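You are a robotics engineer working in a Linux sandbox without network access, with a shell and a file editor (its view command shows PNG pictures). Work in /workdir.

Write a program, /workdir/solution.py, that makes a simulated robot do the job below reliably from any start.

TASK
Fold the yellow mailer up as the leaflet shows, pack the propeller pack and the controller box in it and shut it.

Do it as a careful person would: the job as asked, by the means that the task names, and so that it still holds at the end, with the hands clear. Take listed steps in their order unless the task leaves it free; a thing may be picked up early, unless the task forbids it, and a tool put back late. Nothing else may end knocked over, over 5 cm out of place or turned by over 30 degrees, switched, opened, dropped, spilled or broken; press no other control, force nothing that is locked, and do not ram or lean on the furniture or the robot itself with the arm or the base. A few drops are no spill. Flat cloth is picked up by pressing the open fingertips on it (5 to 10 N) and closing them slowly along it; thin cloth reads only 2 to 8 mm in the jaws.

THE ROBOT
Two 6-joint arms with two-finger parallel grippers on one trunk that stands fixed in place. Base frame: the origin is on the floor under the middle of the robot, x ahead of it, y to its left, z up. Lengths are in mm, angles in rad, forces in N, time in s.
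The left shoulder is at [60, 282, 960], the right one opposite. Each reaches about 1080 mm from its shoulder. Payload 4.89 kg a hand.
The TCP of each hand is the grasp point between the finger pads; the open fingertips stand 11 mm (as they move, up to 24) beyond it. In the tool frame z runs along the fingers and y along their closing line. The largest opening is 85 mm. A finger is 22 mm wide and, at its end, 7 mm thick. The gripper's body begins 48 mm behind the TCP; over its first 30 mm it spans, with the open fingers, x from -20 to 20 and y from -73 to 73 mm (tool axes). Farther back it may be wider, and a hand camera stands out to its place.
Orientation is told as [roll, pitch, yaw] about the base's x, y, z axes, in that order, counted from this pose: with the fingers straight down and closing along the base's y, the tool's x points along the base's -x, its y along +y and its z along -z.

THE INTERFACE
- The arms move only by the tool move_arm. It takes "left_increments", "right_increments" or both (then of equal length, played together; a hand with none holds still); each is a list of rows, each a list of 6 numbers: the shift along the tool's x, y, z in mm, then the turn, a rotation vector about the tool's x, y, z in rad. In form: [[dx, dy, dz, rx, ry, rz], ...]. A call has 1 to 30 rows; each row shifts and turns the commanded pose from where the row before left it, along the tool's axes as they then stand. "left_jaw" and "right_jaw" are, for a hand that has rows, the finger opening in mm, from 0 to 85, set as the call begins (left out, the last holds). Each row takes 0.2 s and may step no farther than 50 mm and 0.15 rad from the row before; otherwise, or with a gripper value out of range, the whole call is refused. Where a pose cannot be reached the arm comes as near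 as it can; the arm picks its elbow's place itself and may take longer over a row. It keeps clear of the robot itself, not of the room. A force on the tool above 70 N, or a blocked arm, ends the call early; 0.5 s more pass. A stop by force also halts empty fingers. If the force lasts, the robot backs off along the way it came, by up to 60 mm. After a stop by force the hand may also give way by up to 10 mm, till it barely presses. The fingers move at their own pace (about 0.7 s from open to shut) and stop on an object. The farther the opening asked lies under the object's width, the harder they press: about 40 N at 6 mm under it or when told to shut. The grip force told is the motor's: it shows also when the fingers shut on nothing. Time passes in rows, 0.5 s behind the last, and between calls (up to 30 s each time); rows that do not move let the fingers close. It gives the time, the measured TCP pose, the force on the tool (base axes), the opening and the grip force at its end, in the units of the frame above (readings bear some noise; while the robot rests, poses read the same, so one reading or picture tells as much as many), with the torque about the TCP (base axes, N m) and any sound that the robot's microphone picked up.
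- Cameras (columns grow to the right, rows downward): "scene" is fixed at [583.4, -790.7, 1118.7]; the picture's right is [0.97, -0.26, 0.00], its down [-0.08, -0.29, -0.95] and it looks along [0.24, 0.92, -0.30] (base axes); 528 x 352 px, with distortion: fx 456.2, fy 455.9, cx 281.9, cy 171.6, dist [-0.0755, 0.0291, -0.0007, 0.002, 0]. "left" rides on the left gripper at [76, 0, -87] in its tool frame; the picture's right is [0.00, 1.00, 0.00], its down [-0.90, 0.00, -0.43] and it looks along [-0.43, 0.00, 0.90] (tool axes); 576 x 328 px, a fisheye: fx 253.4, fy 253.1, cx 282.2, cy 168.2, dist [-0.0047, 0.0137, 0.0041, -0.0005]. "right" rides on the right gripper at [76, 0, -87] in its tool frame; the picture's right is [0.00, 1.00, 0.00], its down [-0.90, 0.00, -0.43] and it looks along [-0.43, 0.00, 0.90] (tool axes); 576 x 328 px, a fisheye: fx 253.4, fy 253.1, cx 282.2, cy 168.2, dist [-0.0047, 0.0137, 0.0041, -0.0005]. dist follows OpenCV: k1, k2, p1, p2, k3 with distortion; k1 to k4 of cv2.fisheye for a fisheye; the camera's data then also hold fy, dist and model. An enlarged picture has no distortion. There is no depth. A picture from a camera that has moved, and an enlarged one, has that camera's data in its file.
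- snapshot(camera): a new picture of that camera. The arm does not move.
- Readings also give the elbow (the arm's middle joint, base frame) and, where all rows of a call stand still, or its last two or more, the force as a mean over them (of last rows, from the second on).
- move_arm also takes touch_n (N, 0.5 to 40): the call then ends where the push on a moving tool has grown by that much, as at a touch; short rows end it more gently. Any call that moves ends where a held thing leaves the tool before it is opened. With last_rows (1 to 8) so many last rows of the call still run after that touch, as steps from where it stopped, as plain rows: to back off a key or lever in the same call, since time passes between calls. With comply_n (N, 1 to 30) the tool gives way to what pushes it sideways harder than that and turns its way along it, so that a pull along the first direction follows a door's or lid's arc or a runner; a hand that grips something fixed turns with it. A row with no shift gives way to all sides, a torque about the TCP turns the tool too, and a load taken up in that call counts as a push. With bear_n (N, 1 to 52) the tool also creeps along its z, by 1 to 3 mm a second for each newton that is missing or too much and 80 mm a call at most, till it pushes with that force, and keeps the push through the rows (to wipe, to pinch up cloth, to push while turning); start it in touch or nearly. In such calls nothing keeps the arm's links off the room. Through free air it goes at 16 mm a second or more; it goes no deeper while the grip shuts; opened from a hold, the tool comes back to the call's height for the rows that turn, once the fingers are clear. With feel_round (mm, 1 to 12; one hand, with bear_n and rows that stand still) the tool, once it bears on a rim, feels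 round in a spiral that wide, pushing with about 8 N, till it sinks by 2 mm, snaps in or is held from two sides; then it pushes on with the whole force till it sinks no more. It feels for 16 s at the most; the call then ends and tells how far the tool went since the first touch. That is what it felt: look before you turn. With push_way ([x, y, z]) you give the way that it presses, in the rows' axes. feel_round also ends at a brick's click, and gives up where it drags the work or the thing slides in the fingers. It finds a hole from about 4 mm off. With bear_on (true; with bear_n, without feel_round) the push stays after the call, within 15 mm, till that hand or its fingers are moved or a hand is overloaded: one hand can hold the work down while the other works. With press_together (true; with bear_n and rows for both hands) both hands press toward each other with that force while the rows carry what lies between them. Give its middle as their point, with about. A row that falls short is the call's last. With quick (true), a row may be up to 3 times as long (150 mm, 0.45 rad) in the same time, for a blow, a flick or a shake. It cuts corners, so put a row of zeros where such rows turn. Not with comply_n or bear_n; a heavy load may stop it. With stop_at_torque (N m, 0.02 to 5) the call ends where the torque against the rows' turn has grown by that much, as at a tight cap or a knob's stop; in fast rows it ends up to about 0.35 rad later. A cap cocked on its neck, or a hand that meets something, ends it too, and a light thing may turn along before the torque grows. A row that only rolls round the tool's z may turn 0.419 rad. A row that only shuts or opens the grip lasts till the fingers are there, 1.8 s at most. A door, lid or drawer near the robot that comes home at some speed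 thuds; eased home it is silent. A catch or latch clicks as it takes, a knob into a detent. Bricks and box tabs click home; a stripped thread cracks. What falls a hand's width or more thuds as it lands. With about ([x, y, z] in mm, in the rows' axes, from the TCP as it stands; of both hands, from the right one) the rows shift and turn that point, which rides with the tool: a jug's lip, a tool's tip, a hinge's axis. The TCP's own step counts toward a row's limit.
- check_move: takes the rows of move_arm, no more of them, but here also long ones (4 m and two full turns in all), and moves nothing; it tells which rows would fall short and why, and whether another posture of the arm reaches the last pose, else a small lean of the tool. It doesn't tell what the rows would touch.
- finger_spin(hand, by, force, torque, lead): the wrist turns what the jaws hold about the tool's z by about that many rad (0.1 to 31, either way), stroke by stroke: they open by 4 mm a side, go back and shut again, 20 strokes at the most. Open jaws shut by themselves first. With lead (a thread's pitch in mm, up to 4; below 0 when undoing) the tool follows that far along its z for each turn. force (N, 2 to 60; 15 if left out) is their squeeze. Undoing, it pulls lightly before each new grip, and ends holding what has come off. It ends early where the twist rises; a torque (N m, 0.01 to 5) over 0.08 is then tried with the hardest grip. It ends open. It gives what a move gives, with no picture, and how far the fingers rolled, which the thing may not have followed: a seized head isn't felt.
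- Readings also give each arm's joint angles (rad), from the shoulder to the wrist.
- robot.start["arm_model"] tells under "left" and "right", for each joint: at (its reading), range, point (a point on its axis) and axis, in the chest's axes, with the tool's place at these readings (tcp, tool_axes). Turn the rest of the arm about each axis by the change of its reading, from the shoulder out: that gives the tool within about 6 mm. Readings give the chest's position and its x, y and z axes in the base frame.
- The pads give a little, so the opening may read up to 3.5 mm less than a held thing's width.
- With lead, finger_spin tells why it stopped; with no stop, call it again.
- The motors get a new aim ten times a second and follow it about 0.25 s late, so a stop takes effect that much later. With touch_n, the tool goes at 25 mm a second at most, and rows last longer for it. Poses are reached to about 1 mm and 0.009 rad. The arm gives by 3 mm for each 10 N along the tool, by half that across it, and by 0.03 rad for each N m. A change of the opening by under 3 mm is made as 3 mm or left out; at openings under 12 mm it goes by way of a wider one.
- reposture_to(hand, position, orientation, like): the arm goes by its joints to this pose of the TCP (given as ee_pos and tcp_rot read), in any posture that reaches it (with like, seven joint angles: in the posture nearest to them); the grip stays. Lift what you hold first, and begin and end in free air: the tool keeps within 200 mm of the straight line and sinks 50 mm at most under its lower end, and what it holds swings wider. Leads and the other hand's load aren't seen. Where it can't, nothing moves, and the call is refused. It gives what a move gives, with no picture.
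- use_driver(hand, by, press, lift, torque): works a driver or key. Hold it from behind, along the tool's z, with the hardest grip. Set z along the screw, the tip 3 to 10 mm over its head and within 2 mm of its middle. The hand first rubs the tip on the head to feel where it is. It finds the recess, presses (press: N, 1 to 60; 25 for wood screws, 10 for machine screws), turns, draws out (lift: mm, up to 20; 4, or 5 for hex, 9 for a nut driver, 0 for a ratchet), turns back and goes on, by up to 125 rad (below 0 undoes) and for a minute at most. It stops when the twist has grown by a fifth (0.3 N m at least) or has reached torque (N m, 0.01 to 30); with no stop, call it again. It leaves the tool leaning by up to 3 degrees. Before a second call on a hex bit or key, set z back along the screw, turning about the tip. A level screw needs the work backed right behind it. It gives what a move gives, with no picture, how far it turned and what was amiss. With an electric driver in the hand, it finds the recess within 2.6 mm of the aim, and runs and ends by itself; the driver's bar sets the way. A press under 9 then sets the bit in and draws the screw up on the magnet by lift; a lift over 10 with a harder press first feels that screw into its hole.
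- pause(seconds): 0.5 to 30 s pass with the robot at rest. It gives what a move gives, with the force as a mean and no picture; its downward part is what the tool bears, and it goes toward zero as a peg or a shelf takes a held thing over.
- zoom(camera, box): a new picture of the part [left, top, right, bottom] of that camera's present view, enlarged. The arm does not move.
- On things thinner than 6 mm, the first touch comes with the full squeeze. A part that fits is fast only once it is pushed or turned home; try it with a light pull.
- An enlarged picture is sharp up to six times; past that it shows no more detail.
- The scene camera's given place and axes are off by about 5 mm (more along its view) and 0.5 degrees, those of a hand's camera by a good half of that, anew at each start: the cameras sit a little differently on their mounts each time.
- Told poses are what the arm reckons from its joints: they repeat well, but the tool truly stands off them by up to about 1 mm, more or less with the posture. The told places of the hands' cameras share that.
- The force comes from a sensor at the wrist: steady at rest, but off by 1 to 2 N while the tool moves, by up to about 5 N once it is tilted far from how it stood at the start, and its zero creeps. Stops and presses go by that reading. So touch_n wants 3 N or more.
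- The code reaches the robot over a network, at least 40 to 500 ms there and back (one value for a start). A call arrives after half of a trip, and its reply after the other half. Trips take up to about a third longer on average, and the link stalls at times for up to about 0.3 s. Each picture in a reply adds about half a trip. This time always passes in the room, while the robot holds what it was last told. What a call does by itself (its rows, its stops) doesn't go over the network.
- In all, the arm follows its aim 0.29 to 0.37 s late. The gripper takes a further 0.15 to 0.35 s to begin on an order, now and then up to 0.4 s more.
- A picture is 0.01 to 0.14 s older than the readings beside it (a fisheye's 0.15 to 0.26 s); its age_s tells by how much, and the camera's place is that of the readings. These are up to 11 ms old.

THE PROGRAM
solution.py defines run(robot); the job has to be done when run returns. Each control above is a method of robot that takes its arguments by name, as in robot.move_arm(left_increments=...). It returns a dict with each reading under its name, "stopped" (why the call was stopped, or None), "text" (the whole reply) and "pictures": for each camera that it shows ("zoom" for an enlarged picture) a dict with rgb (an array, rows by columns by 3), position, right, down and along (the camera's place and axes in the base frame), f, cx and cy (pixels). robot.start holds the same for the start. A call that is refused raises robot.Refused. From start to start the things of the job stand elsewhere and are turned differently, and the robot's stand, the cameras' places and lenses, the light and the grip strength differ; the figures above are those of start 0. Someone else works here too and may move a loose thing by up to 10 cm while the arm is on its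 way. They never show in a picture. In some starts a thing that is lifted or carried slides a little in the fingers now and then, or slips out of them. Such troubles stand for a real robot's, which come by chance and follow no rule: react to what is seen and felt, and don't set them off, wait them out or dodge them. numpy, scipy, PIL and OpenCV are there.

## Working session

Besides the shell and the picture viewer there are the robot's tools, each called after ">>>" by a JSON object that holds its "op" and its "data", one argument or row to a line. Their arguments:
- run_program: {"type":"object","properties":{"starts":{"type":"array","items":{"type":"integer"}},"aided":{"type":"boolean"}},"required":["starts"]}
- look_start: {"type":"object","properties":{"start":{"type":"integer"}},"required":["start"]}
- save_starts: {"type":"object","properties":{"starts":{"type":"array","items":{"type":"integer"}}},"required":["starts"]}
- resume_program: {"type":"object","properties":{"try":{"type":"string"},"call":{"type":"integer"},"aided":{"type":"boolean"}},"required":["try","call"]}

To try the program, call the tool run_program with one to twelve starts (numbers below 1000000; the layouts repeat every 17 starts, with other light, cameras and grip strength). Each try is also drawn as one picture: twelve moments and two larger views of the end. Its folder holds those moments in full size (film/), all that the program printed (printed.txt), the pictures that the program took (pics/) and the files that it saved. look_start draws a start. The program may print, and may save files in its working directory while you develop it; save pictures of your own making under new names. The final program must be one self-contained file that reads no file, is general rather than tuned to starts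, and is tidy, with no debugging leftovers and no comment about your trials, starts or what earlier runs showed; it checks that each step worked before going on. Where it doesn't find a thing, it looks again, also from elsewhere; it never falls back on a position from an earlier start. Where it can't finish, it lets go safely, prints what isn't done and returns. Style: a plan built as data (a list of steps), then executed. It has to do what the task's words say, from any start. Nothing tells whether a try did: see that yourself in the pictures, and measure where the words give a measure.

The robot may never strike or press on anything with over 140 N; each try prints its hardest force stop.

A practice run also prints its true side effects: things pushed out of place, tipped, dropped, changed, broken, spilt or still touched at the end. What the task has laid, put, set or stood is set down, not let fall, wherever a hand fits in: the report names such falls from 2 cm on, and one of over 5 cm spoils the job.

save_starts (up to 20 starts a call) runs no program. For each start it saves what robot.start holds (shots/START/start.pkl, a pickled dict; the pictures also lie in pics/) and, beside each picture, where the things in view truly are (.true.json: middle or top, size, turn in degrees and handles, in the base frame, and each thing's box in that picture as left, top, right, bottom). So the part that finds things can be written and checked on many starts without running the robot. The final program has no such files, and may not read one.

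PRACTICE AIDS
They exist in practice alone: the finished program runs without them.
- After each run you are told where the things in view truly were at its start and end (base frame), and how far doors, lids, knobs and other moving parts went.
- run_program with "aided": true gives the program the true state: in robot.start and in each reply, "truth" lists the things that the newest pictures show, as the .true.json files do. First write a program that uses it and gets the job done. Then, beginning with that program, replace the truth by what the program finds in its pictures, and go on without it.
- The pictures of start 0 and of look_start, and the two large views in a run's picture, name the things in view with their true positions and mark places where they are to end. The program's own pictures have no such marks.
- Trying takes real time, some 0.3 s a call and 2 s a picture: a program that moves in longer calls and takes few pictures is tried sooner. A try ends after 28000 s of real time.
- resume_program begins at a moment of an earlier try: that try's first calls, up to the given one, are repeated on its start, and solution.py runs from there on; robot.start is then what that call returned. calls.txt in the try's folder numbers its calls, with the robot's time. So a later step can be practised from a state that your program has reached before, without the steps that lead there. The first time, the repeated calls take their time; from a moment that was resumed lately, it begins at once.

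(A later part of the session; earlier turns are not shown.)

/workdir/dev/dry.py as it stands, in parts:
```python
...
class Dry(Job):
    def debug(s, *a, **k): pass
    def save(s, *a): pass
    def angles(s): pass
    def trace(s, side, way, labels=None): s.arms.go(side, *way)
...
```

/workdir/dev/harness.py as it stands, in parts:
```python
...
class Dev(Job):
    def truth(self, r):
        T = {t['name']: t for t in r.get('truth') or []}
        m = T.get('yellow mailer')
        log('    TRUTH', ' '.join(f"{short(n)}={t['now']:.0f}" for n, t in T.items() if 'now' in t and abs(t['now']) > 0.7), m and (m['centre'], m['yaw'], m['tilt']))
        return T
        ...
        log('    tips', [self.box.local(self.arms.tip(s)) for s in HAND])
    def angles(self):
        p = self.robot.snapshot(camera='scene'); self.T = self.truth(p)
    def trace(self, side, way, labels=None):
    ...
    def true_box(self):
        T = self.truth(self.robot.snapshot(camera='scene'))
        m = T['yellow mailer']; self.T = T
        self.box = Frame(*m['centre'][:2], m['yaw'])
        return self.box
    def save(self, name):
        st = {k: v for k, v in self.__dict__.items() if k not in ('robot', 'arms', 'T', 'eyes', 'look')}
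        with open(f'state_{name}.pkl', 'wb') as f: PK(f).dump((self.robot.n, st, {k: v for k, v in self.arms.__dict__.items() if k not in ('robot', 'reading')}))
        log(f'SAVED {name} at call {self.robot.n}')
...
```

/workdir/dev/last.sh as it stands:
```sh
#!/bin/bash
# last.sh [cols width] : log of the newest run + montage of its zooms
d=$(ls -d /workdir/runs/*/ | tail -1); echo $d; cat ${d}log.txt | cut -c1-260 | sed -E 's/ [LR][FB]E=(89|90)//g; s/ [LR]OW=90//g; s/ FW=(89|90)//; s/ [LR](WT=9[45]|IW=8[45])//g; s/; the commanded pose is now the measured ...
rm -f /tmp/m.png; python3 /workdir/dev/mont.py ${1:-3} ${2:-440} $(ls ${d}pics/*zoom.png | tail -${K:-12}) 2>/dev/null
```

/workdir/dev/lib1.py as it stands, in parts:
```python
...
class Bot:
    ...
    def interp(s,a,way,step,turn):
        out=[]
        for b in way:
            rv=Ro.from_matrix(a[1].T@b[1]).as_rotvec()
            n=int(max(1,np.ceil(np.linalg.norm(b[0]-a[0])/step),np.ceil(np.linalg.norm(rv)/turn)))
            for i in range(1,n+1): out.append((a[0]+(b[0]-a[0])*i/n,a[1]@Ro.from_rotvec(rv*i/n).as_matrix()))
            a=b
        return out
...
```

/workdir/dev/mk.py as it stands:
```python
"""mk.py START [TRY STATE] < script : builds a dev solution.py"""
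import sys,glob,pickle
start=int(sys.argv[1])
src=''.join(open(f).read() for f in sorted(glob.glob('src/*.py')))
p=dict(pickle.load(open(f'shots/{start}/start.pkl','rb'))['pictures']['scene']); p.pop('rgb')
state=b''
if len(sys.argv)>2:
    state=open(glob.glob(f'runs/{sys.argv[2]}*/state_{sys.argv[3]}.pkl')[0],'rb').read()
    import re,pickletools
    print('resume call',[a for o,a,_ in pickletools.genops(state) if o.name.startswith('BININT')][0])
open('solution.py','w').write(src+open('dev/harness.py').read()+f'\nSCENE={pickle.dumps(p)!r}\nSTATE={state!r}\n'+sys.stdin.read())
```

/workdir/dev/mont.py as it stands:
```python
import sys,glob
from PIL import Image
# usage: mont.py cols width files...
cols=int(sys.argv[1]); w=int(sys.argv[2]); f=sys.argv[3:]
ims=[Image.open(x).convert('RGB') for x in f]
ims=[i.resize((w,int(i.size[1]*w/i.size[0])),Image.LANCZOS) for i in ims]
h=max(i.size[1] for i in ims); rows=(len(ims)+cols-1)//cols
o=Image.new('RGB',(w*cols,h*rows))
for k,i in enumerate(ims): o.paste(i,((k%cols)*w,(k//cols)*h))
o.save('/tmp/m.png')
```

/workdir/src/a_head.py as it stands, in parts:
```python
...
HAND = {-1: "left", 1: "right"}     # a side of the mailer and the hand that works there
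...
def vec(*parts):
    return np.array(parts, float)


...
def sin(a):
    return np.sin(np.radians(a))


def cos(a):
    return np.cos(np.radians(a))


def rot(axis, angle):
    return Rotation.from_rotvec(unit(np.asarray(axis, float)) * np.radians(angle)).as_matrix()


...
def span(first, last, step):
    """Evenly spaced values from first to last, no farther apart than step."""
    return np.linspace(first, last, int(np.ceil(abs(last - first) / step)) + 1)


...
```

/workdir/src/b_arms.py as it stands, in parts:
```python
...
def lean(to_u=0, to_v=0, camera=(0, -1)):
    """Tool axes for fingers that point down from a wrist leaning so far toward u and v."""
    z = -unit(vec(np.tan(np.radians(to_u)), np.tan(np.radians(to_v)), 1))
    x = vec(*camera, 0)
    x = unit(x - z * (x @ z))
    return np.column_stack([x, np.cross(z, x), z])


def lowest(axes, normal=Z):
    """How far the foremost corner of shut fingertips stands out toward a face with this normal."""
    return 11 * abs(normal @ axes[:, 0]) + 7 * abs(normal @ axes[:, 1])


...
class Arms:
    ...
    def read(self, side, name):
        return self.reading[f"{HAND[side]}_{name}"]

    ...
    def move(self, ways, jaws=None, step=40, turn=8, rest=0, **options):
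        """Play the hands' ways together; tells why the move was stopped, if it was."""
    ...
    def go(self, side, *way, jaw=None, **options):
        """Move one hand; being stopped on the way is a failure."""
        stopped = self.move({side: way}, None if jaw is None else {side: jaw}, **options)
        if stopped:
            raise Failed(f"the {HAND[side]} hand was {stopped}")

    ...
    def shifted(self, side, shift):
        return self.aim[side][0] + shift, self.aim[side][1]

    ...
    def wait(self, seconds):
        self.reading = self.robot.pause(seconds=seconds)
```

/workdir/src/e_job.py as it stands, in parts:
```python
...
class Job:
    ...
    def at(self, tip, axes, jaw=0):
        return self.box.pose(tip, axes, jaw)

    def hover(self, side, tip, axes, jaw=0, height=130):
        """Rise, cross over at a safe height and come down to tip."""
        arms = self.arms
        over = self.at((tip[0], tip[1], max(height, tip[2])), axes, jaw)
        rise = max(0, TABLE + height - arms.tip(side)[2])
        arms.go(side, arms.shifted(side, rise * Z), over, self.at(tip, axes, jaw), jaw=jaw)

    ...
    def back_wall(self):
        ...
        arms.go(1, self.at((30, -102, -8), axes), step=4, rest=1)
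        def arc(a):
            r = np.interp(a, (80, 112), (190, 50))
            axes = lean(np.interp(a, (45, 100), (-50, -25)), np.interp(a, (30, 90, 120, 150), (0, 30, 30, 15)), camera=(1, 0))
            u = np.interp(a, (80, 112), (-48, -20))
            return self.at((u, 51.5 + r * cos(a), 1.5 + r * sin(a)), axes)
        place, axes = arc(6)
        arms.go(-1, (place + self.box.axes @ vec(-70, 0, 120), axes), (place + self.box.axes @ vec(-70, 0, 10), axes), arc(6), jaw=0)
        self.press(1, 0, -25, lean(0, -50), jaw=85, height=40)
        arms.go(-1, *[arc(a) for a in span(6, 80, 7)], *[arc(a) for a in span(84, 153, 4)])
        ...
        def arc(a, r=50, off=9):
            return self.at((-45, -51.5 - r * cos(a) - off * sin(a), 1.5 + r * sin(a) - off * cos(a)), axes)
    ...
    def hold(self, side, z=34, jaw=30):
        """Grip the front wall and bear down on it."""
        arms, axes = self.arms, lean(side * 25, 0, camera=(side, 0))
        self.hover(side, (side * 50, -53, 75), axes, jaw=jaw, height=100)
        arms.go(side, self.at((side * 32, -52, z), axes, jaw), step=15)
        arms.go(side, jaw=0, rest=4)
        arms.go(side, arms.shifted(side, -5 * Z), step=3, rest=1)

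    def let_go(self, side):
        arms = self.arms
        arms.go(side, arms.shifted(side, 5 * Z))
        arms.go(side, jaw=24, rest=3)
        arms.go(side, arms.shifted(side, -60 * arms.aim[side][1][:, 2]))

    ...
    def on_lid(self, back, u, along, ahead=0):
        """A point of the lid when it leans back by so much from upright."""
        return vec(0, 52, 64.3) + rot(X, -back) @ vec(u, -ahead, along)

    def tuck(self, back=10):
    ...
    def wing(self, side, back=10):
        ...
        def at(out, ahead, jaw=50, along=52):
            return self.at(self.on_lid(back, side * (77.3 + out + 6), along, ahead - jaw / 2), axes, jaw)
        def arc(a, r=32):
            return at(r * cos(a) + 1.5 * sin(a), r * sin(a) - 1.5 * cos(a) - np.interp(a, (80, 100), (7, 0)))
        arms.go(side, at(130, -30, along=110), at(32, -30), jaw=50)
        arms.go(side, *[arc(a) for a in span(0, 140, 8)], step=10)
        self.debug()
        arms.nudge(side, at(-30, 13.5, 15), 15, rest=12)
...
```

```bash
cd /workdir && sed -i 's/s\/ FW=(89|90)\/\/;/s\/ FW=(89|90)\/\/; s\/ [LR](WT=9[45]|IW=8[45])\/\/g;/' dev/last.sh; N=52 K=9 dev/last.sh 3 440
```

```text
/workdir/runs/031_start0/
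  #171 385.8 L FL [-1.1, -0.8, -0.5] w45.6 FR [-0.3, 1.1, -0.6] w58.8
  #172 390.9 L FL [-0.1, -0.6, -0.8] w45.2 FR [-0.4, 1.0, -0.1] w58.8
    TRUTH LID=-10 BW=89 TF=1 ([670.0, 37.0, 751.0], -92.0, 0)
    tips [array([ 0.6, -4.1, 88.7]), array([260.4, -29.7, 154.7])]
  #174 393.1 L FL [-0.8, 0.1, -1.1] w45.2 FR [-0.4, 0.8, -0.4] w58.8
  #175 395.1 L FL [-1.3, -0.4, -0.4] w45.6 FR [-0.2, 0.8, -0.3] w58.8
    TRUTH BW=89 LID=-11 ([670.0, 37.0, 752.0], -92.0, 0)
    tips [array([ 0.7, -4.1, 26.8]), array([260.2, -29.7, 154.7])]
  #177 398.0 L FL [-1.1, -0.5, -1.0] w52.9 FR [-0.1, 1.0, -0.2] w58.8
  #178 399.7 L FL [0.0, -1.1, -0.5] w52.9 FR [-0.3, 1.3, -0.1] w58.8
    TRUTH LID=-11 TF=1 BW=89 ([671.0, 37.0, 751.0], -92.0, 0)
    tips [array([  0.5,  -4.3, 110.3]), array([260.2, -29.7, 154.6])]
  #180 402.7 L FL [-0.1, -0.2, -1.4] w52.9 FR [-0.3, 0.9, -0.4] w58.8
    TRUTH TF=1 ([671.0, 37.0, 751.0], -92.0, 0)
SAVED packed at call 181
  #182 406.5 L FL [-0.5, -1.0, -0.3] w21.9 FR [-0.4, 0.8, -0.4] w58.8
  #183 408.2 L FL [-1.2, -1.7, -0.9] w21.9 FR [-0.2, 0.7, -0.7] w58.8
  #184 410.8 L FL [-1.3, -1.7, -1.1] w2.7 FR [-0.5, 0.8, -0.5] w58.8
  #185 412.5 L FL [-3.3, -1.4, 10.9] w2.7 FR [-0.4, 0.7, -0.7] w58.8
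    TRUTH BW=89 LID=-11 ([671.0, 37.0, 751.0], -92.0, 0)
SAVED held at call 186
  #187 418.6 R FL [-2.6, -1.3, 10.8] w2.7 FR [-0.4, 0.1, 0.5] w80.8
  #188 420.8 R FL [-0.8, -2.4, 10.3] w2.7 FR [-2.2, 1.4, -0.4] w3.2
    TRUTH TF=22 LID=-8 BW=89 ([672.0, 37.0, 752.0], -92.0, 0)
    tips [array([-31.5, -50.2,  46.3]), array([ 25.8,  60.6, 192.3])]
  #190 424.9 R FL [1.2, -1.7, 9.7] w2.7 FR [-1.1, -3.2, 3.1] w2.7
    TRUTH TF=77 LID=-6 BW=89 ([673.0, 37.0, 751.0], -92.0, 0)
    tips [array([-31.4, -49.8,  46.2]), array([ 25.8,  38.4, 173.9])]
  #192 428.6 R FL [0.7, -1.6, 9.6] w2.7 FR [0.4, -0.4, 1.5] w60.4
  #193 430.3 R FL [1.2, -1.5, 9.4] w2.7 FR [-0.2, -0.2, 4.9] w60.9
  #194 435.5 R FL [0.9, -1.5, 9.4] w2.7 FR [-1.2, -0.4, 4.2] w60.9
    TRUTH TF=146 LID=-12 BW=90 ([673.0, 37.0, 751.0], -92.0, 0)
    tips [array([-31.5, -49.9,  46.2]), array([ 25.9,  20.7, 115.1])]
  #196 438.4 R FL [0.6, -2.1, 9.7] w2.7 FR [-0.2, -0.6, 0.9] w60.4
  #197 439.9 R FL [0.8, -1.4, 10.1] w2.7 FR [0.5, -0.6, 1.3] w60.4
    TRUTH TF=83 BW=90 LID=-10 ([673.0, 37.0, 752.0], -92.0, 0)
    tips [array([-31.5, -49.9,  46.2]), array([ 26. , -41.6, 171.7])]
SAVED tuck at call 198
  #199 443.5 R FL [-1.3, -0.9, 10.2] w2.7 FR [0.5, 0.7, 0.0] w60.4
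  #200 446.0 R FL [0.0, -2.8, 9.7] w2.7 FR [1.1, 0.3, -0.2] w50.3
  #201 451.3 R FL [-1.5, 3.5, 9.8] w2.7 FR [4.1, -5.7, 2.4] w51.2
    TRUTH RLW=21 FW=91 LID=16 TF=78 ([672.0, 38.0, 753.0], -92.0, 1)
    tips [array([-32.1, -50. ,  46.1]), array([ 63.4,  65.6, 116.3])]
  #203 455.5 R FL [-1.7, 2.8, 9.6] w2.7 FR [1.8, 0.2, -0.4] w14.8
    TRUTH RLW=17 FW=91 LID=14 TF=81 ([672.0, 37.0, 753.0], -92.0, 1)
    tips [array([-32. , -50.4,  46.1]), array([ 54.6,  55.6, 115.3])]
  #205 458.5 R FL [-7.7, 0.9, 10.9] w3.6 FR [7.3, -0.4, -0.9] w49.6
  #206 460.0 R FL [-2.7, -0.7, 10.4] w3.2 FR [4.5, 2.2, 0.7] w50.0
  #207 463.0 R FL [-0.7, -1.5, 9.6] w3.2 FR [1.4, 1.4, -0.8] w50.0
    TRUTH FW=91 LID=20 TF=74 BW=91 ([671.0, 35.0, 753.0], -93.0, 2)
    tips [array([-30.5, -51.1,  46. ]), array([213.6,  66.1, 172.3])]
SAVED wing1 at call 208
```

View /tmp/m.png

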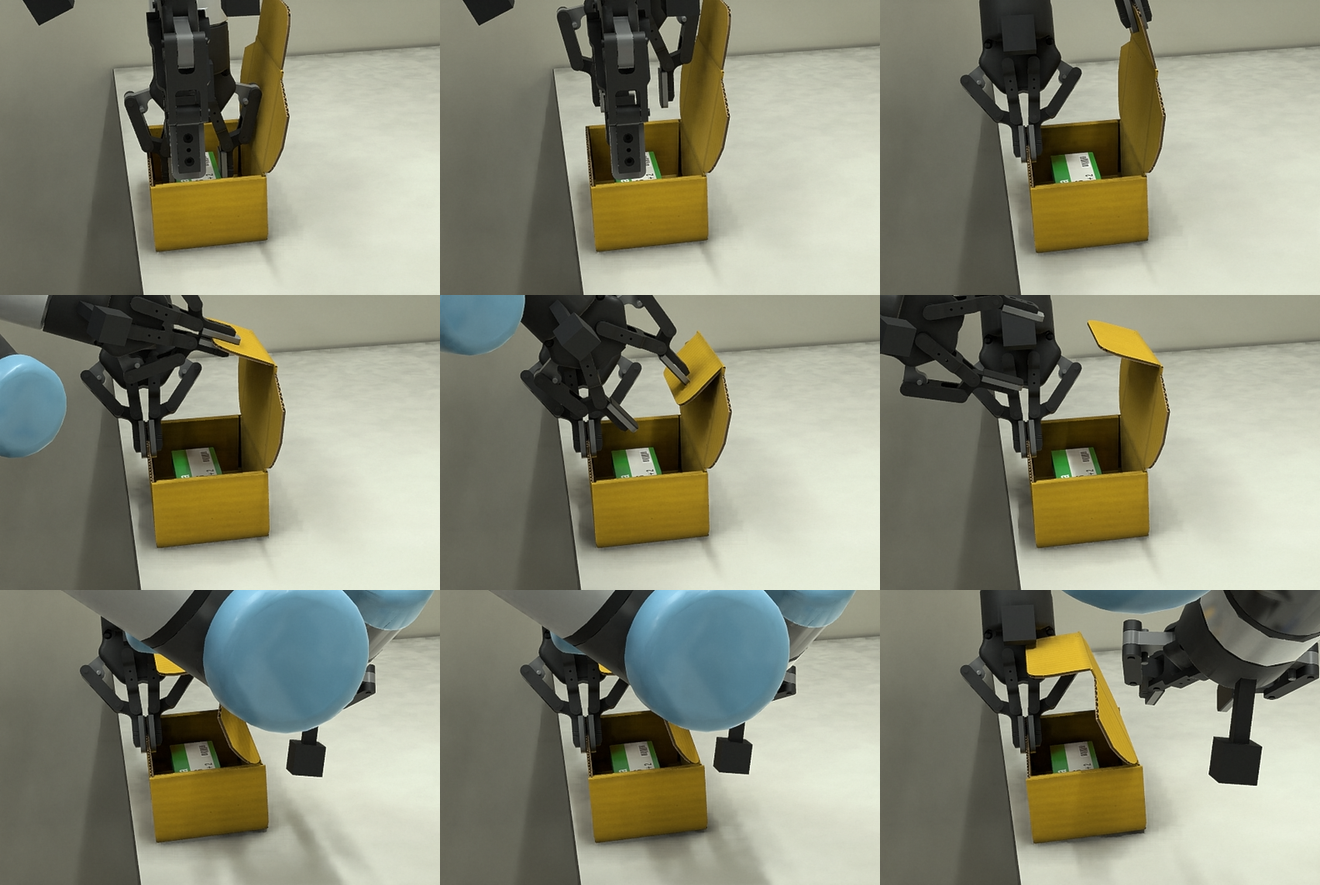

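```bash
cd /workdir
python3 - <<'E'
s=open('/workdir/src/e_job.py').read()
s=s.replace('''        def arc(a, r=32):
            return at(r * cos(a) + 1.5 * sin(a), r * sin(a) - 1.5 * cos(a) - np.interp(a, (80, 100), (7, 0)))
        arms.go(side, at(130, -30, along=110), at(32, -30), jaw=50)
        arms.go(side, *[arc(a) for a in span(0, 140, 8)], step=10)
''','''        def arc(a):
            r, along = np.interp(a, (70, 110), (44, 32)), np.interp(a, (70, 110), (42, 52))
            return at(r * cos(a) + 1.5 * sin(a), r * sin(a) - 1.5 * cos(a) - np.interp(a, (80, 100), (7, 0)), along=along)
        arms.go(side, at(130, -30, along=110), at(44, -30, along=42), jaw=50)
        for a in (15,30,45,60,75,90,110):
            arms.go(side, *[arc(b) for b in span(a-15, a, 8)], step=10); self.angles()
        arms.go(side, *[arc(a) for a in span(110, 140, 8)], step=10)
''')
open('/workdir/src/e_job.py','w').write(s)
s=open('/workdir/dev/harness.py').read()
s=s.replace('''        p = self.robot.snapshot(camera='scene'); self.T = self.truth(p)''','''        p = self.robot.snapshot(camera=cam); self.T = self.truth(p)''').replace("def angles(self):","def angles(self, cam='scene'):")
open('/workdir/dev/harness.py','w').write(s)
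E
sed -i "s/step=10); self.angles()/step=10); self.angles(HAND[side])/" src/e_job.py; sed -i 's/def angles(s): pass/def angles(s, *a): pass/' dev/dry.py
cat > /tmp/s.py <<'E'
def script(j):
    arms=j.arms
    arms.go(1,j.at((230,0,220),lean(30,0,camera=(1,0))))
    j.wing(1); j.save('wing1')
E
python3 dev/mk.py 0 031 tuck < /tmp/s.py
```

```text
resume call 198
```

>>> {"op": "resume_program", "data": {
  "try": "031_start0",
  "call": 198,
  "aided": true
}}

```text
start 0: the program ran to its end; ended at 477 s after 24 calls; force stops 0; side effects: mailer front is still touched; picture: runs/032_start0/film.png
truly, at the start (base frame, mm): yellow mailer middle [730.0, -10.0, 752.0], turned -122.0 degrees; propeller pack middle [948.0, 307.0, 758.0], turned 28.0 degrees; yellow mailer inside top [733.0, -12.0, 753.0], turned -122.0 degrees; controller box middle [778.0, -283.0, 759.0], turned 90.0 degrees; yellow mailer right inner wall middle [629.0, -170.0, 752.0], turned to -0.0 degrees (shut 90.0, open 0.0); yellow mailer right wall top middle [647.0, -141.0, 752.0], turned to -0.0 degrees (shut 90.0, open 0.0); yellow mailer right front ear middle [603.0, -57.0, 752.0], turned to -0.0 degrees (shut 90.0, open 0.0); yellow mailer right outer wall middle [666.0, -111.0, 752.0], turned to 0.0 degrees (shut 90.0, open 0.0); yellow mailer left front ear middle [718.0, 125.0, 752.0], turned to -0.0 degrees (shut 90.0, open 0.0); yellow mailer right back ear middle [741.0, -144.0, 752.0], turned to -0.0 degrees (shut 90.0, open 0.0); yellow mailer front wall middle [660.0, 34.0, 752.0], turned to -0.0 degrees (shut 90.0, open 0.0); yellow mailer left wall top middle [812.0, 121.0, 752.0], turned to -0.0 degrees (shut 90.0, open 0.0); yellow mailer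 left inner wall middle [830.0, 150.0, 752.0], turned to -0.0 degrees (shut 90.0, open 0.0); yellow mailer left outer wall middle [794.0, 92.0, 752.0], turned to 0.0 degrees (shut 90.0, open 0.0); yellow mailer right lid wing middle [815.0, -182.0, 752.0], turned to -0.0 degrees (shut 90.0, open 0.0)
truly, at the end (base frame, mm): yellow mailer middle [673.0, 38.0, 752.0], turned -92.0 degrees; propeller pack middle [668.0, 38.0, 779.0], turned 89.0 degrees; yellow mailer inside top [677.0, 38.0, 753.0], turned -92.0 degrees; controller box middle [668.0, 38.0, 762.0], turned 179.0 degrees; yellow mailer front wall middle [621.0, 40.0, 783.0], turned to 89.7 degrees (shut 90.0, open 0.0); yellow mailer left front ear middle [646.0, 124.0, 782.0], turned to 89.4 degrees (shut 90.0, open 0.0); yellow mailer left wall top middle [675.0, 123.0, 814.0], turned to 94.5 degrees (shut 90.0, open 0.0); yellow mailer left inner wall middle [675.0, 119.0, 783.0], turned to 84.8 degrees (shut 90.0, open 0.0); yellow mailer left outer wall middle [675.0, 127.0, 783.0], turned to 89.6 degrees (shut 90.0, open 0.0); yellow mailer left back ear middle [704.0, 122.0, 782.0], turned to 89.5 degrees (shut 90.0, open 0.0); yellow mailer back wall middle [724.0, 36.0, 783.0], turned to 90.0 degrees (shut 90.0, open 0.0); yellow mailer lid middle [733.0, 36.0, 864.0], turned to -10.3 degrees (shut 90.0, open 0.0); yellow mailer left lid wing middle [736.0, 136.0, 864.0], turned to 0.3 degrees (shut 90.0, open 0.0); yellow mailer right wall top middle [670.0, -47.0, 814.0], turned to 94.7 degrees (shut 90.0, open 0.0); yellow mailer right inner wall middle [670.0, -43.0, 783.0], turned to 84.6 degrees (shut 90.0, open 0.0); yellow mailer right outer wall middle [670.0, -50.0, 783.0], turned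 to 89.6 degrees (shut 90.0, open 0.0)
truly, parts that move: yellow mailer right inner wall turns from 90 (shut) to 0 (open) degrees: -0 at the start, -0 to 84.6 on the way, 84.6 at the end; yellow mailer right wall top turns from 90 (shut) to 0 (open) degrees: -0 at the start, -0 to 94.8 on the way, 94.7 at the end; yellow mailer right front ear turns from 90 (shut) to 0 (open) degrees: -0 at the start, -0 to -0 on the way, -0 at the end; yellow mailer right outer wall turns from 90 (shut) to 0 (open) degrees: 0 at the start, 0 to 89.6 on the way, 89.6 at the end; yellow mailer left front ear turns from 90 (shut) to 0 (open) degrees: -0 at the start, -0 to 89.5 on the way, 89.4 at the end; yellow mailer right back ear turns from 90 (shut) to 0 (open) degrees: -0 at the start, -0 to 89.5 on the way, 89.5 at the end; yellow mailer front wall turns from 90 (shut) to 0 (open) degrees: -0 at the start, -0 to 91.1 on the way, 89.7 at the end; yellow mailer left wall top turns from 90 (shut) to 0 (open) degrees: -0 at the start, -0 to 94.6 on the way, 94.5 at the end
```

```bash
cd /workdir && N=52 K=3 dev/last.sh 3 440
```

```text
/workdir/runs/032_start0/
  #199 443.5 R FL [-1.5, -0.8, 10.4] w2.7 FR [0.6, 1.0, 0.1] w60.4
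  #200 446.0 R FL [-0.1, -1.6, 10.7] w2.7 FR [0.6, 0.2, -0.7] w50.3
  #201 448.1 R FL [-1.2, -1.0, 10.3] w2.7 FR [2.6, -0.6, -0.1] w50.3
    TRUTH RLW=12 BW=91 LID=-6 ([673.0, 37.0, 752.0], -92.0, 1)
  #203 450.3 R FL [-1.8, -0.7, 10.5] w2.7 FR [2.0, -0.6, -0.6] w50.3
    TRUTH RLW=19 FW=91 BW=91 LID=-4 ([673.0, 37.0, 753.0], -92.0, 1)
  #205 452.5 R FL [-1.7, 0.5, 9.7] w3.2 FR [2.5, -1.3, -0.7] w50.3
    TRUTH RLW=31 FW=91 BW=91 ([672.0, 37.0, 753.0], -92.0, 2)
  #207 454.7 R FL [-1.3, 1.1, 9.1] w2.7 FR [2.5, -1.7, -0.6] w50.3
    TRUTH RLW=47 FW=91 BW=91 ([673.0, 37.0, 753.0], -92.0, 2)
  #209 457.1 R FL [-0.3, -2.9, 8.9] w2.7 FR [1.9, -1.4, -0.9] w50.3
    TRUTH RLW=67 FW=91 BW=91 ([673.0, 38.0, 753.0], -92.0, 1)
  #211 459.3 R FL [-1.4, -0.8, 9.3] w2.7 FR [1.6, -1.3, -1.5] w50.3
    TRUTH RLW=85 FW=91 LID=-9 ([673.0, 38.0, 753.0], -92.0, 1)
  #213 461.5 R FL [-0.5, -1.9, 8.3] w2.7 FR [1.2, -1.3, -1.4] w50.3
    TRUTH RLW=104 FW=91 LID=-11 TF=83 ([673.0, 38.0, 753.0], -92.0, 1)
  #215 464.1 R FL [-0.5, -0.5, 10.0] w3.2 FR [0.7, -2.1, 0.0] w50.3
    TRUTH RLW=130 LID=-12 TF=83 ([673.0, 38.0, 752.0], -91.0, 0)
    tips [array([-32.2, -49.7,  46. ]), array([ 61.6,  64.6, 113.8])]
  #217 468.3 R FL [-0.6, -0.7, 8.9] w2.7 FR [1.0, -0.5, -0.5] w15.1
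    TRUTH RLW=155 LID=-9 TF=83 ([673.0, 38.0, 752.0], -92.0, 0)
    tips [array([-32.4, -49.9,  46. ]), array([ 55.2,  55.4, 115.2])]
  #219 472.3 R FL [-0.6, -0.6, 9.0] w2.7 FR [0.8, 0.3, -0.4] w50.0
  #220 473.8 R FL [-0.4, -0.9, 9.0] w2.7 FR [1.4, 0.9, -0.2] w50.0
  #221 475.8 R FL [-0.8, -0.3, 9.0] w2.7 FR [1.2, 0.8, -0.9] w50.0
    TRUTH BW=90 LID=-10 ([673.0, 38.0, 752.0], -92.0, 0)
    tips [array([-32.3, -50. ,  46. ]), array([213.6,  65.6, 172.2])]
SAVED wing1 at call 222
```

```bash
cd /workdir
python3 - <<'E'
s=open('/workdir/src/e_job.py').read()
s=s.replace('''        for a in (15,30,45,60,75,90,110):
            arms.go(side, *[arc(b) for b in span(a-15, a, 8)], step=10); self.angles(HAND[side])
        arms.go(side, *[arc(a) for a in span(110, 140, 8)], step=10)
        self.debug()
''','''        arms.go(side, *[arc(a) for a in span(0, 140, 8)], step=10)
''')
s+='''
    def shut(self):
        arms = self.arms
        front = lean(20, -45, camera=(0, 1))
        def behind(back, sink=0):
            axes, normal = lean(-25, np.interp(back, (-60, 10), (10, 25))), rot(X, -back) @ Y
            return self.at(self.on_lid(back, -15, 78) + (1.5 + lowest(axes, normal) - sink) * normal, axes)
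        def before(back, bend):
            turn = rot(X, bend - back)
            tip = self.on_lid(back, 20, 99.7) + 28 * turn[:, 2] + (1.5 + lowest(front, turn[:, 1])) * turn[:, 1]
            return self.at(tip, front)
        self.hover(1, (20, -52, 72), front, height=110)
        arms.go(1, self.at((20, -52, 57), front), step=4, rest=1)
        place, axes = behind(10, -20)
        arms.go(-1, (place + self.box.axes @ vec(-150, 10, 10), axes), (place, axes), jaw=0)
        self.debug()
        arms.go(-1, *[behind(b) for b in span(10, -42, 4)], step=8)
        self.debug(); self.angles('right')
        arms.go(1, self.at((20, -58, 72), front), self.at((20, -95, 85), front), before(-42, 55))
        arms.go(1, *[before(-42, b) for b in span(55, 100, 8)], step=8)
        self.debug(); self.angles('right')
        steps = [(b, np.interp(b, (-52, -42), (114, 100))) for b in span(-42, -64, 2)]
        arms.move({-1: [behind(b) for b, _ in steps], 1: [before(*step) for step in steps]})
        self.debug(); self.angles('right')
        arms.go(1, self.at((20, -110, 110), front), self.at((150, -110, 150), front))
        for b in (-72, -80, -86, -90, -94):
            arms.go(-1, behind(b), step=4, rest=1); self.angles('right')
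        self.debug()
        arms.go(-1, arms.shifted(-1, 60 * Z))
        self.debug(); self.angles('right')
'''
open('/workdir/src/e_job.py','w').write(s)
E
cat > /tmp/s.py <<'E'
def script(j):
    arms=j.arms
    j.let_go(-1); arms.go(-1,j.at((-230,-30,170),lean(-30,0,camera=(-1,0))))
    arms.go(1,j.at((200,-52,130),lean(25,0,camera=(1,0))))
    j.true_box(); j.hold(1,47,22); j.true_box()
    j.wing(-1); j.let_go(1); j.true_box(); j.save('wings')
    j.shut(); j.save('shut')
E
python3 dev/dry.py < /tmp/s.py;python3 dev/mk.py 0 032 wing1 < /tmp/s.py
```

```text
edge 600 y 40
 rows 221
edge 650 y 40
left ['shut:399'] err 19 elbow 0.03 sinw2 0.66 w3 1.77
left ['shut:401'] err 0 elbow 0.22 sinw2 0.90 w3 0.08
 rows 221
resume call 222
```

```bash
cd /workdir && sed -i 's/lean(-25, np.interp(back, (-60, 10), (10, 25)))/lean(np.interp(back, (-60, 10), (-22, -38)), 8)/' src/e_job.py && python3 dev/dry.py < /tmp/s.py;python3 dev/mk.py 0 032 wing1 < /tmp/s.py
```

```text
edge 600 y 40
 rows 221
edge 650 y 40
 rows 221
resume call 222
```

>>> {"op": "resume_program", "data": {
  "try": "032_start0",
  "call": 222,
  "aided": true
}}

```text
start 0: the program ran to its end; ended at 564 s after 52 calls; force stops 0; side effects: none; picture: runs/033_start0/film.png
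truly, at the start (base frame, mm): yellow mailer middle [730.0, -10.0, 752.0], turned -122.0 degrees; propeller pack middle [948.0, 307.0, 758.0], turned 28.0 degrees; yellow mailer inside top [733.0, -12.0, 753.0], turned -122.0 degrees; controller box middle [778.0, -283.0, 759.0], turned 90.0 degrees; yellow mailer right inner wall middle [629.0, -170.0, 752.0], turned to -0.0 degrees (shut 90.0, open 0.0); yellow mailer right wall top middle [647.0, -141.0, 752.0], turned to -0.0 degrees (shut 90.0, open 0.0); yellow mailer right front ear middle [603.0, -57.0, 752.0], turned to -0.0 degrees (shut 90.0, open 0.0); yellow mailer right outer wall middle [666.0, -111.0, 752.0], turned to 0.0 degrees (shut 90.0, open 0.0); yellow mailer left front ear middle [718.0, 125.0, 752.0], turned to -0.0 degrees (shut 90.0, open 0.0); yellow mailer right back ear middle [741.0, -144.0, 752.0], turned to -0.0 degrees (shut 90.0, open 0.0); yellow mailer front wall middle [660.0, 34.0, 752.0], turned to -0.0 degrees (shut 90.0, open 0.0); yellow mailer left wall top middle [812.0, 121.0, 752.0], turned to -0.0 degrees (shut 90.0, open 0.0); yellow mailer left inner wall middle [830.0, 150.0, 752.0], turned to -0.0 degrees (shut 90.0, open 0.0); yellow mailer left outer wall middle [794.0, 92.0, 752.0], turned to 0.0 degrees (shut 90.0, open 0.0); yellow mailer right lid wing middle [815.0, -182.0, 752.0], turned to -0.0 degrees (shut 90.0, open 0.0)
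truly, at the end (base frame, mm): yellow mailer middle [659.0, 39.0, 751.0], turned -79.0 degrees; propeller pack middle [655.0, 38.0, 779.0], turned 99.0 degrees; controller box middle [655.0, 39.0, 762.0], turned -170.0 degrees; yellow mailer lid middle [659.0, 39.0, 813.0], turned to 91.0 degrees (shut 90.0, open 0.0); yellow mailer left wall top middle [643.0, 123.0, 814.0], turned to 94.4 degrees (shut 90.0, open 0.0); yellow mailer left lid wing middle [646.0, 115.0, 790.0], turned to 90.5 degrees (shut 90.0, open 0.0); yellow mailer tuck flap middle [611.0, 30.0, 783.0], turned to 88.7 degrees (shut 90.0, open 0.0); yellow mailer front wall middle [608.0, 30.0, 783.0], turned to 89.4 degrees (shut 90.0, open 0.0); yellow mailer back wall middle [709.0, 49.0, 783.0], turned to 90.9 degrees (shut 90.0, open 0.0); yellow mailer left inner wall middle [643.0, 119.0, 783.0], turned to 84.9 degrees (shut 90.0, open 0.0); yellow mailer left outer wall middle [642.0, 126.0, 783.0], turned to 89.6 degrees (shut 90.0, open 0.0); yellow mailer right wall top middle [675.0, -44.0, 814.0], turned to 94.6 degrees (shut 90.0, open 0.0); yellow mailer right lid wing middle [675.0, -36.0, 790.0], turned to 89.0 degrees (shut 90.0, open 0.0); yellow mailer right inner wall middle [674.0, -41.0, 783.0], turned to 84.7 degrees (shut 90.0, open 0.0); yellow mailer right outer wall middle [676.0, -48.0, 783.0], turned to 89.6 degrees (shut 90.0, open 0.0); yellow mailer right back ear middle [703.0, -39.0, 781.0], turned to 89.5 degrees (shut 90.0, open 0.0)
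truly, parts that move: yellow mailer right inner wall turns from 90 (shut) to 0 (open) degrees: -0 at the start, -0 to 84.7 on the way, 84.7 at the end; yellow mailer right wall top turns from 90 (shut) to 0 (open) degrees: -0 at the start, -0 to 94.7 on the way, 94.6 at the end; yellow mailer right front ear turns from 90 (shut) to 0 (open) degrees: -0 at the start, -0 to 89.5 on the way, 89.5 at the end; yellow mailer right outer wall turns from 90 (shut) to 0 (open) degrees: 0 at the start, 0 to 89.6 on the way, 89.6 at the end; yellow mailer left front ear turns from 90 (shut) to 0 (open) degrees: -0 at the start, -0 to 89.5 on the way, 89.4 at the end; yellow mailer right back ear turns from 90 (shut) to 0 (open) degrees: -0 at the start, -0 to 89.5 on the way, 89.5 at the end; yellow mailer front wall turns from 90 (shut) to 0 (open) degrees: -0 at the start, -0 to 91.2 on the way, 89.4 at the end; yellow mailer left wall top turns from 90 (shut) to 0 (open) degrees: -0 at the start, -0 to 94.5 on the way, 94.4 at the end
```

```bash
cd /workdir && N=52 K=6 dev/last.sh 3 440
```

```text
/workdir/runs/033_start0/
    TRUTH RLW=90 BW=89 LID=-12 ([671.0, 35.0, 751.0], -92.0, 0)
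  #234 498.1 L FL [-0.7, -3.3, 0.0] w50.0 FR [-1.6, 1.0, 10.6] w2.7
  #235 503.4 L FL [-1.1, -1.8, 0.0] w50.0 FR [0.0, 0.4, 10.1] w3.2
  #236 507.1 L FL [5.9, 1.0, -0.4] w14.5 FR [-4.7, -1.0, 11.7] w3.2
    TRUTH LLW=158 LID=-11 TF=82 RLW=88 ([671.0, 35.0, 752.0], -91.0, 1)
    tips [array([-55. ,  56.5, 116.9]), array([ 30.9, -51.8,  45.3])]
  #238 510.8 L FL [0.1, -2.8, 0.1] w50.0 FR [-1.4, -0.5, 10.3] w2.7
  #239 512.3 L FL [-0.6, -2.0, -0.7] w50.0 FR [-1.3, -0.5, 10.4] w2.7
  #240 514.3 L FL [-0.7, -3.9, -1.3] w49.6 FR [-1.8, -1.2, 10.8] w2.7
    TRUTH RLW=88 BW=89 LID=-11 ([671.0, 35.0, 751.0], -92.0, 0)
    tips [array([-212.5,   65.3,  172.9]), array([ 30.9, -51.2,  45.1])]
  #242 516.1 R FL [-0.8, -4.0, -1.2] w49.6 FR [0.5, 0.7, 0.3] w2.7
  #243 518.4 R FL [-0.6, -4.1, -1.1] w49.6 FR [0.0, 1.6, 0.4] w24.0
  #244 519.9 R FL [-0.7, -3.9, -0.9] w49.6 FR [0.8, 0.6, -0.4] w24.0
    TRUTH RLW=86 TF=82 LID=-11 BW=89 LLW=91 ([672.0, 34.0, 751.0], -91.0, 0)
SAVED wings at call 245
  #246 524.4 R FL [-0.6, -3.7, -0.5] w49.6 FR [0.7, 0.1, 0.4] w0.0
  #247 526.5 R FL [-0.6, -3.4, -0.6] w49.6 FR [-3.7, -1.5, 18.7] w0.0
  #248 530.6 L FL [0.1, -1.9, 0.0] w0.0 FR [-3.9, -0.6, 18.0] w0.0
    TRUTH FW=91 LID=-11 TF=82 LLW=91 RLW=86 BW=89 ([672.0, 34.0, 751.0], -91.0, 0)
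    tips [array([-14.4,  98.7, 134.7]), array([ 20.1, -52.4,  63.4])]
  #250 535.4 L FL [2.4, -1.5, 0.2] w0.0 FR [-4.2, -1.4, 18.5] w0.0
    TRUTH LID=39 FW=91 TF=82 LLW=91 RLW=88 BW=91 ([672.0, 34.0, 752.0], -91.0, 0)
    tips [array([-14.6,   9. , 129.6]), array([ 20.1, -52.5,  63.3])]
    TRUTH LID=39 FW=91 TF=82 LLW=91 RLW=88 BW=91 ([672.0, 34.0, 752.0], -91.0, 0)
  #253 538.3 R FL [0.1, -1.3, 0.6] w0.0 FR [0.2, -0.1, 0.3] w0.0
  #254 540.8 R FL [0.5, -1.8, -0.2] w0.0 FR [-0.7, 0.3, 2.6] w0.0
    TRUTH TF=120 LID=31 LLW=91 RLW=88 FW=91 BW=91 ([659.0, 35.0, 751.0], -86.0, 0)
    tips [array([-14.6,   8.8, 129. ]), array([ 20.1, -36.4, 117.9])]
    TRUTH TF=120 LID=31 LLW=91 RLW=88 FW=91 BW=91 ([659.0, 35.0, 751.0], -86.0, 0)
  #257 545.4 LR FL [1.3, -1.4, 1.6] w0.0 FR [-1.8, -1.2, 1.8] w0.0
    TRUTH TF=124 LID=57 FW=91 LLW=90 RLW=88 BW=91 ([662.0, 39.0, 751.0], -79.0, 0)
    tips [array([-14.2, -13.7, 104.8]), array([ 20.4, -48.1,  78.4])]
    TRUTH TF=124 LID=56 FW=91 LLW=90 RLW=88 BW=91 ([662.0, 39.0, 751.0], -79.0, 0)
  #260 548.8 R FL [0.4, -1.8, 1.8] w0.0 FR [0.8, 0.2, 1.0] w0.0
  #261 550.9 L FL [0.4, -1.8, 1.8] w0.0 FR [0.8, 0.3, 0.6] w0.0
    TRUTH LID=65 TF=106 LLW=90 BW=91 RLW=88 ([660.0, 39.0, 751.0], -79.0, 0)
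  #263 553.5 L FL [-0.5, -2.3, 1.3] w0.0 FR [1.0, 0.3, 1.0] w0.0
    TRUTH LID=76 TF=101 LLW=90 BW=91 RLW=89 ([659.0, 39.0, 751.0], -79.0, 0)
  #265 556.0 L FL [-1.0, -2.0, 2.2] w0.0 FR [1.1, 0.4, 0.5] w0.0
    TRUTH LID=82 TF=97 LLW=90 BW=91 RLW=89 ([659.0, 39.0, 751.0], -79.0, 0)
  #267 558.2 L FL [-1.8, -1.6, 4.1] w0.0 FR [0.8, 0.6, 1.1] w0.0
    TRUTH LID=86 TF=93 LLW=90 BW=91 RLW=89 ([659.0, 39.0, 751.0], -79.0, 0)
  #269 560.4 L FL [-2.1, -1.9, 5.2] w0.0 FR [0.9, 0.2, 1.0] w0.0
    TRUTH LID=92 TF=88 LLW=90 BW=91 RLW=89 ([659.0, 39.0, 751.0], -79.0, 0)
    TRUTH LID=92 TF=88 LLW=90 BW=91 RLW=89 ([659.0, 39.0, 751.0], -79.0, 0)
    tips [array([-14.3, -25.1,  66. ]), array([ 149.8, -109.9,  147.9])]
  #272 563.0 L FL [-0.6, -0.6, -1.3] w0.0 FR [0.7, 0.6, 1.0] w0.0
    TRUTH LID=91 LLW=90 TF=89 BW=91 RLW=89 ([659.0, 39.0, 751.0], -79.0, 0)
    tips [array([-14.1, -25.5, 124.7]), array([ 149.8, -109.8,  147.8])]
    TRUTH LID=91 LLW=90 TF=89 BW=91 RLW=89 ([659.0, 39.0, 751.0], -79.0, 0)
SAVED shut at call 274
```

View /tmp/m.png

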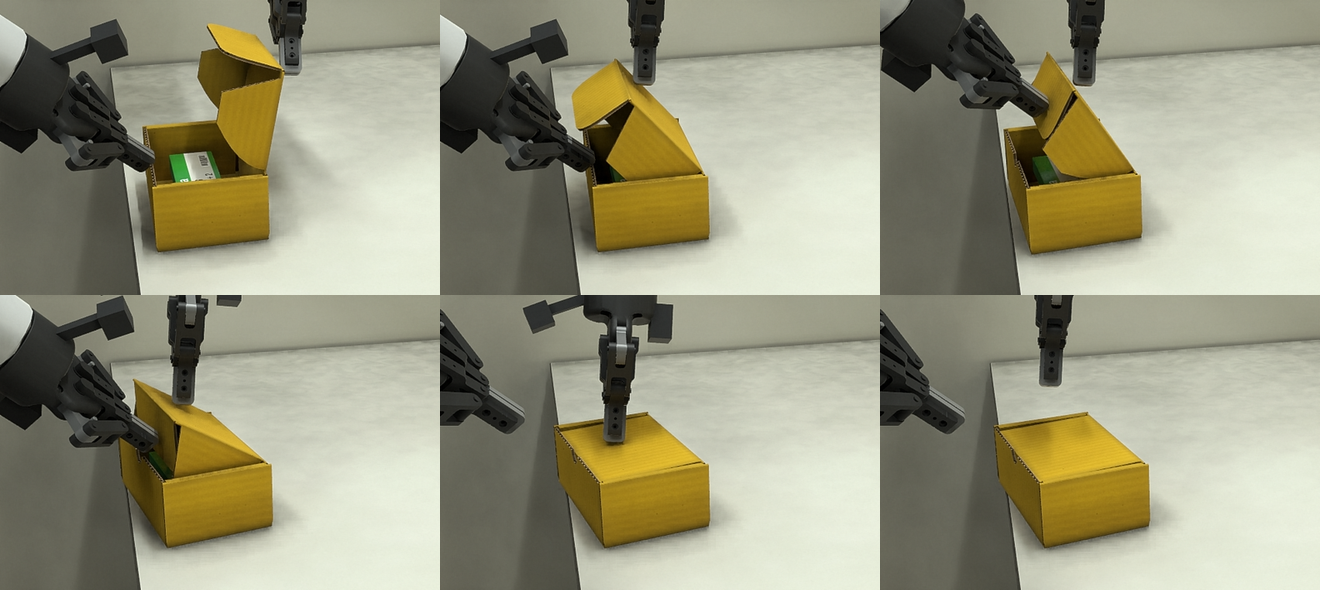

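```bash
cd /workdir
python3 - <<'E'
s=open('/workdir/src/e_job.py').read()
s=s[:s.index('    def shut(self)')]+'''    def shut(self):
        arms = self.arms
        front = lean(20, -45, camera=(0, 1))
        def behind(back, sink=0):
            axes, normal = lean(np.interp(back, (-60, 10), (-22, -38)), 8), rot(X, -back) @ Y
            along = np.interp(back, (-60, -30), (72, 86))
            return self.at(self.on_lid(back, 0, along) + (1.5 + lowest(axes, normal) - sink) * normal, axes)
        def before(back, bend):
            turn = rot(X, bend - back)
            tip = self.on_lid(back, 0, 99.7) + 30 * turn[:, 2] + (1.5 + lowest(front, turn[:, 1])) * turn[:, 1]
            return self.at(tip, front)
        self.hover(1, (0, -52, 72), front, height=110)
        arms.go(1, self.at((20, -52, 72), front), self.at((20, -52, 57), front), step=4, rest=1)
        place, axes = behind(10, -20)
        arms.go(-1, (place + self.box.axes @ vec(-150, 10, 10), axes), (place, axes), jaw=0)
        arms.go(-1, *[behind(b) for b in span(10, -46, 4)], step=8, rest=10)
        self.debug()
        arms.go(-1, *[behind(b) for b in span(-46, -28, 4)])
        self.angles()
        arms.go(1, self.at((20, -52, 67), front), self.at((10, -62, 76), front), self.at((0, -95, 95), front), self.at((0, -80, 160), front), before(-28, 55))
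        self.debug()
        arms.go(1, *[before(-28, b) for b in span(55, 108, 8)], step=8)
        self.debug()
        for part in ((-28,-40),(-40,-52),(-52,-64)):
            steps = [(b, np.interp(b, (-45, -28), (116, 108))) for b in span(*part, 2)]
            arms.move({-1: [behind(b) for b, _ in steps], 1: [before(*step) for step in steps]})
            self.debug()
        arms.go(1, self.at((0, -110, 110), front), self.at((150, -110, 150), front))
        self.angles()
        arms.go(-1, *[behind(b) for b in span(-64, -95, 3)], rest=4)
        self.angles('right')
        arms.go(-1, arms.shifted(-1, 60 * Z))
        arms.wait(30)
        self.angles('right')
'''
open('/workdir/src/e_job.py','w').write(s)
E
cat > /tmp/s.py <<'E'
def script(j):
    j.shut(); j.save('shut')
E
python3 dev/dry.py < /tmp/s.py;python3 dev/mk.py 0 033 wings < /tmp/s.py
```

```text
edge 600 y 40
 rows 159
edge 650 y 40
 rows 160
resume call 245
```

>>> {"op": "resume_program", "data": {
  "try": "033_start0",
  "call": 245,
  "aided": true
}}

```text
start 0: the program ran to its end; ended at 598 s after 24 calls; force stops 0; side effects: none; picture: runs/034_start0/film.png
truly, at the start (base frame, mm): yellow mailer middle [730.0, -10.0, 752.0], turned -122.0 degrees; propeller pack middle [948.0, 307.0, 758.0], turned 28.0 degrees; yellow mailer inside top [733.0, -12.0, 753.0], turned -122.0 degrees; controller box middle [778.0, -283.0, 759.0], turned 90.0 degrees; yellow mailer right inner wall middle [629.0, -170.0, 752.0], turned to -0.0 degrees (shut 90.0, open 0.0); yellow mailer right wall top middle [647.0, -141.0, 752.0], turned to -0.0 degrees (shut 90.0, open 0.0); yellow mailer right front ear middle [603.0, -57.0, 752.0], turned to -0.0 degrees (shut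 90.0, open 0.0); yellow mailer right outer wall middle [666.0, -111.0, 752.0], turned to 0.0 degrees (shut 90.0, open 0.0); yellow mailer left front ear middle [718.0, 125.0, 752.0], turned to -0.0 degrees (shut 90.0, open 0.0); yellow mailer right back ear middle [741.0, -144.0, 752.0], turned to -0.0 degrees (shut 90.0, open 0.0); yellow mailer front wall middle [660.0, 34.0, 752.0], turned to -0.0 degrees (shut 90.0, open 0.0); yellow mailer left wall top middle [812.0, 121.0, 752.0], turned to -0.0 degrees (shut 90.0, open 0.0); yellow mailer left inner wall middle [830.0, 150.0, 752.0], turned to -0.0 degrees (shut 90.0, open 0.0); yellow mailer left outer wall middle [794.0, 92.0, 752.0], turned to 0.0 degrees (shut 90.0, open 0.0); yellow mailer right lid wing middle [815.0, -182.0, 752.0], turned to -0.0 degrees (shut 90.0, open 0.0)
truly, at the end (base frame, mm): yellow mailer middle [674.0, 36.0, 751.0], turned -89.0 degrees; propeller pack middle [670.0, 36.0, 779.0], turned 91.0 degrees; controller box middle [670.0, 36.0, 762.0], turned -179.0 degrees; yellow mailer lid middle [674.0, 36.0, 812.0], turned to 91.4 degrees (shut 90.0, open 0.0); yellow mailer left wall top middle [673.0, 121.0, 814.0], turned to 94.4 degrees (shut 90.0, open 0.0); yellow mailer tuck flap middle [625.0, 35.0, 782.0], turned to 88.2 degrees (shut 90.0, open 0.0); yellow mailer front wall middle [622.0, 35.0, 783.0], turned to 89.2 degrees (shut 90.0, open 0.0); yellow mailer right wall top middle [675.0, -49.0, 814.0], turned to 94.6 degrees (shut 90.0, open 0.0); yellow mailer left lid wing middle [674.0, 113.0, 789.0], turned to 90.6 degrees (shut 90.0, open 0.0); yellow mailer back wall middle [725.0, 37.0, 783.0], turned to 91.2 degrees (shut 90.0, open 0.0); yellow mailer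 left inner wall middle [673.0, 117.0, 783.0], turned to 84.9 degrees (shut 90.0, open 0.0); yellow mailer right lid wing middle [677.0, -42.0, 789.0], turned to 89.0 degrees (shut 90.0, open 0.0); yellow mailer left outer wall middle [673.0, 124.0, 783.0], turned to 89.6 degrees (shut 90.0, open 0.0); yellow mailer right inner wall middle [675.0, -46.0, 783.0], turned to 84.7 degrees (shut 90.0, open 0.0); yellow mailer right outer wall middle [675.0, -53.0, 783.0], turned to 89.6 degrees (shut 90.0, open 0.0); yellow mailer right back ear middle [703.0, -49.0, 781.0], turned to 89.5 degrees (shut 90.0, open 0.0)
truly, parts that move: yellow mailer right inner wall turns from 90 (shut) to 0 (open) degrees: -0 at the start, -0 to 84.7 on the way, 84.7 at the end; yellow mailer right wall top turns from 90 (shut) to 0 (open) degrees: -0 at the start, -0 to 94.7 on the way, 94.6 at the end; yellow mailer right front ear turns from 90 (shut) to 0 (open) degrees: -0 at the start, -0 to -0 on the way, -0 at the end; yellow mailer right outer wall turns from 90 (shut) to 0 (open) degrees: 0 at the start, 0 to 89.6 on the way, 89.6 at the end; yellow mailer left front ear turns from 90 (shut) to 0 (open) degrees: -0 at the start, -0 to -0 on the way, -0 at the end; yellow mailer right back ear turns from 90 (shut) to 0 (open) degrees: -0 at the start, -0 to 89.5 on the way, 89.5 at the end; yellow mailer front wall turns from 90 (shut) to 0 (open) degrees: -0 at the start, -0 to 91.2 on the way, 89.2 at the end; yellow mailer left wall top turns from 90 (shut) to 0 (open) degrees: -0 at the start, -0 to 94.5 on the way, 94.4 at the end
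```

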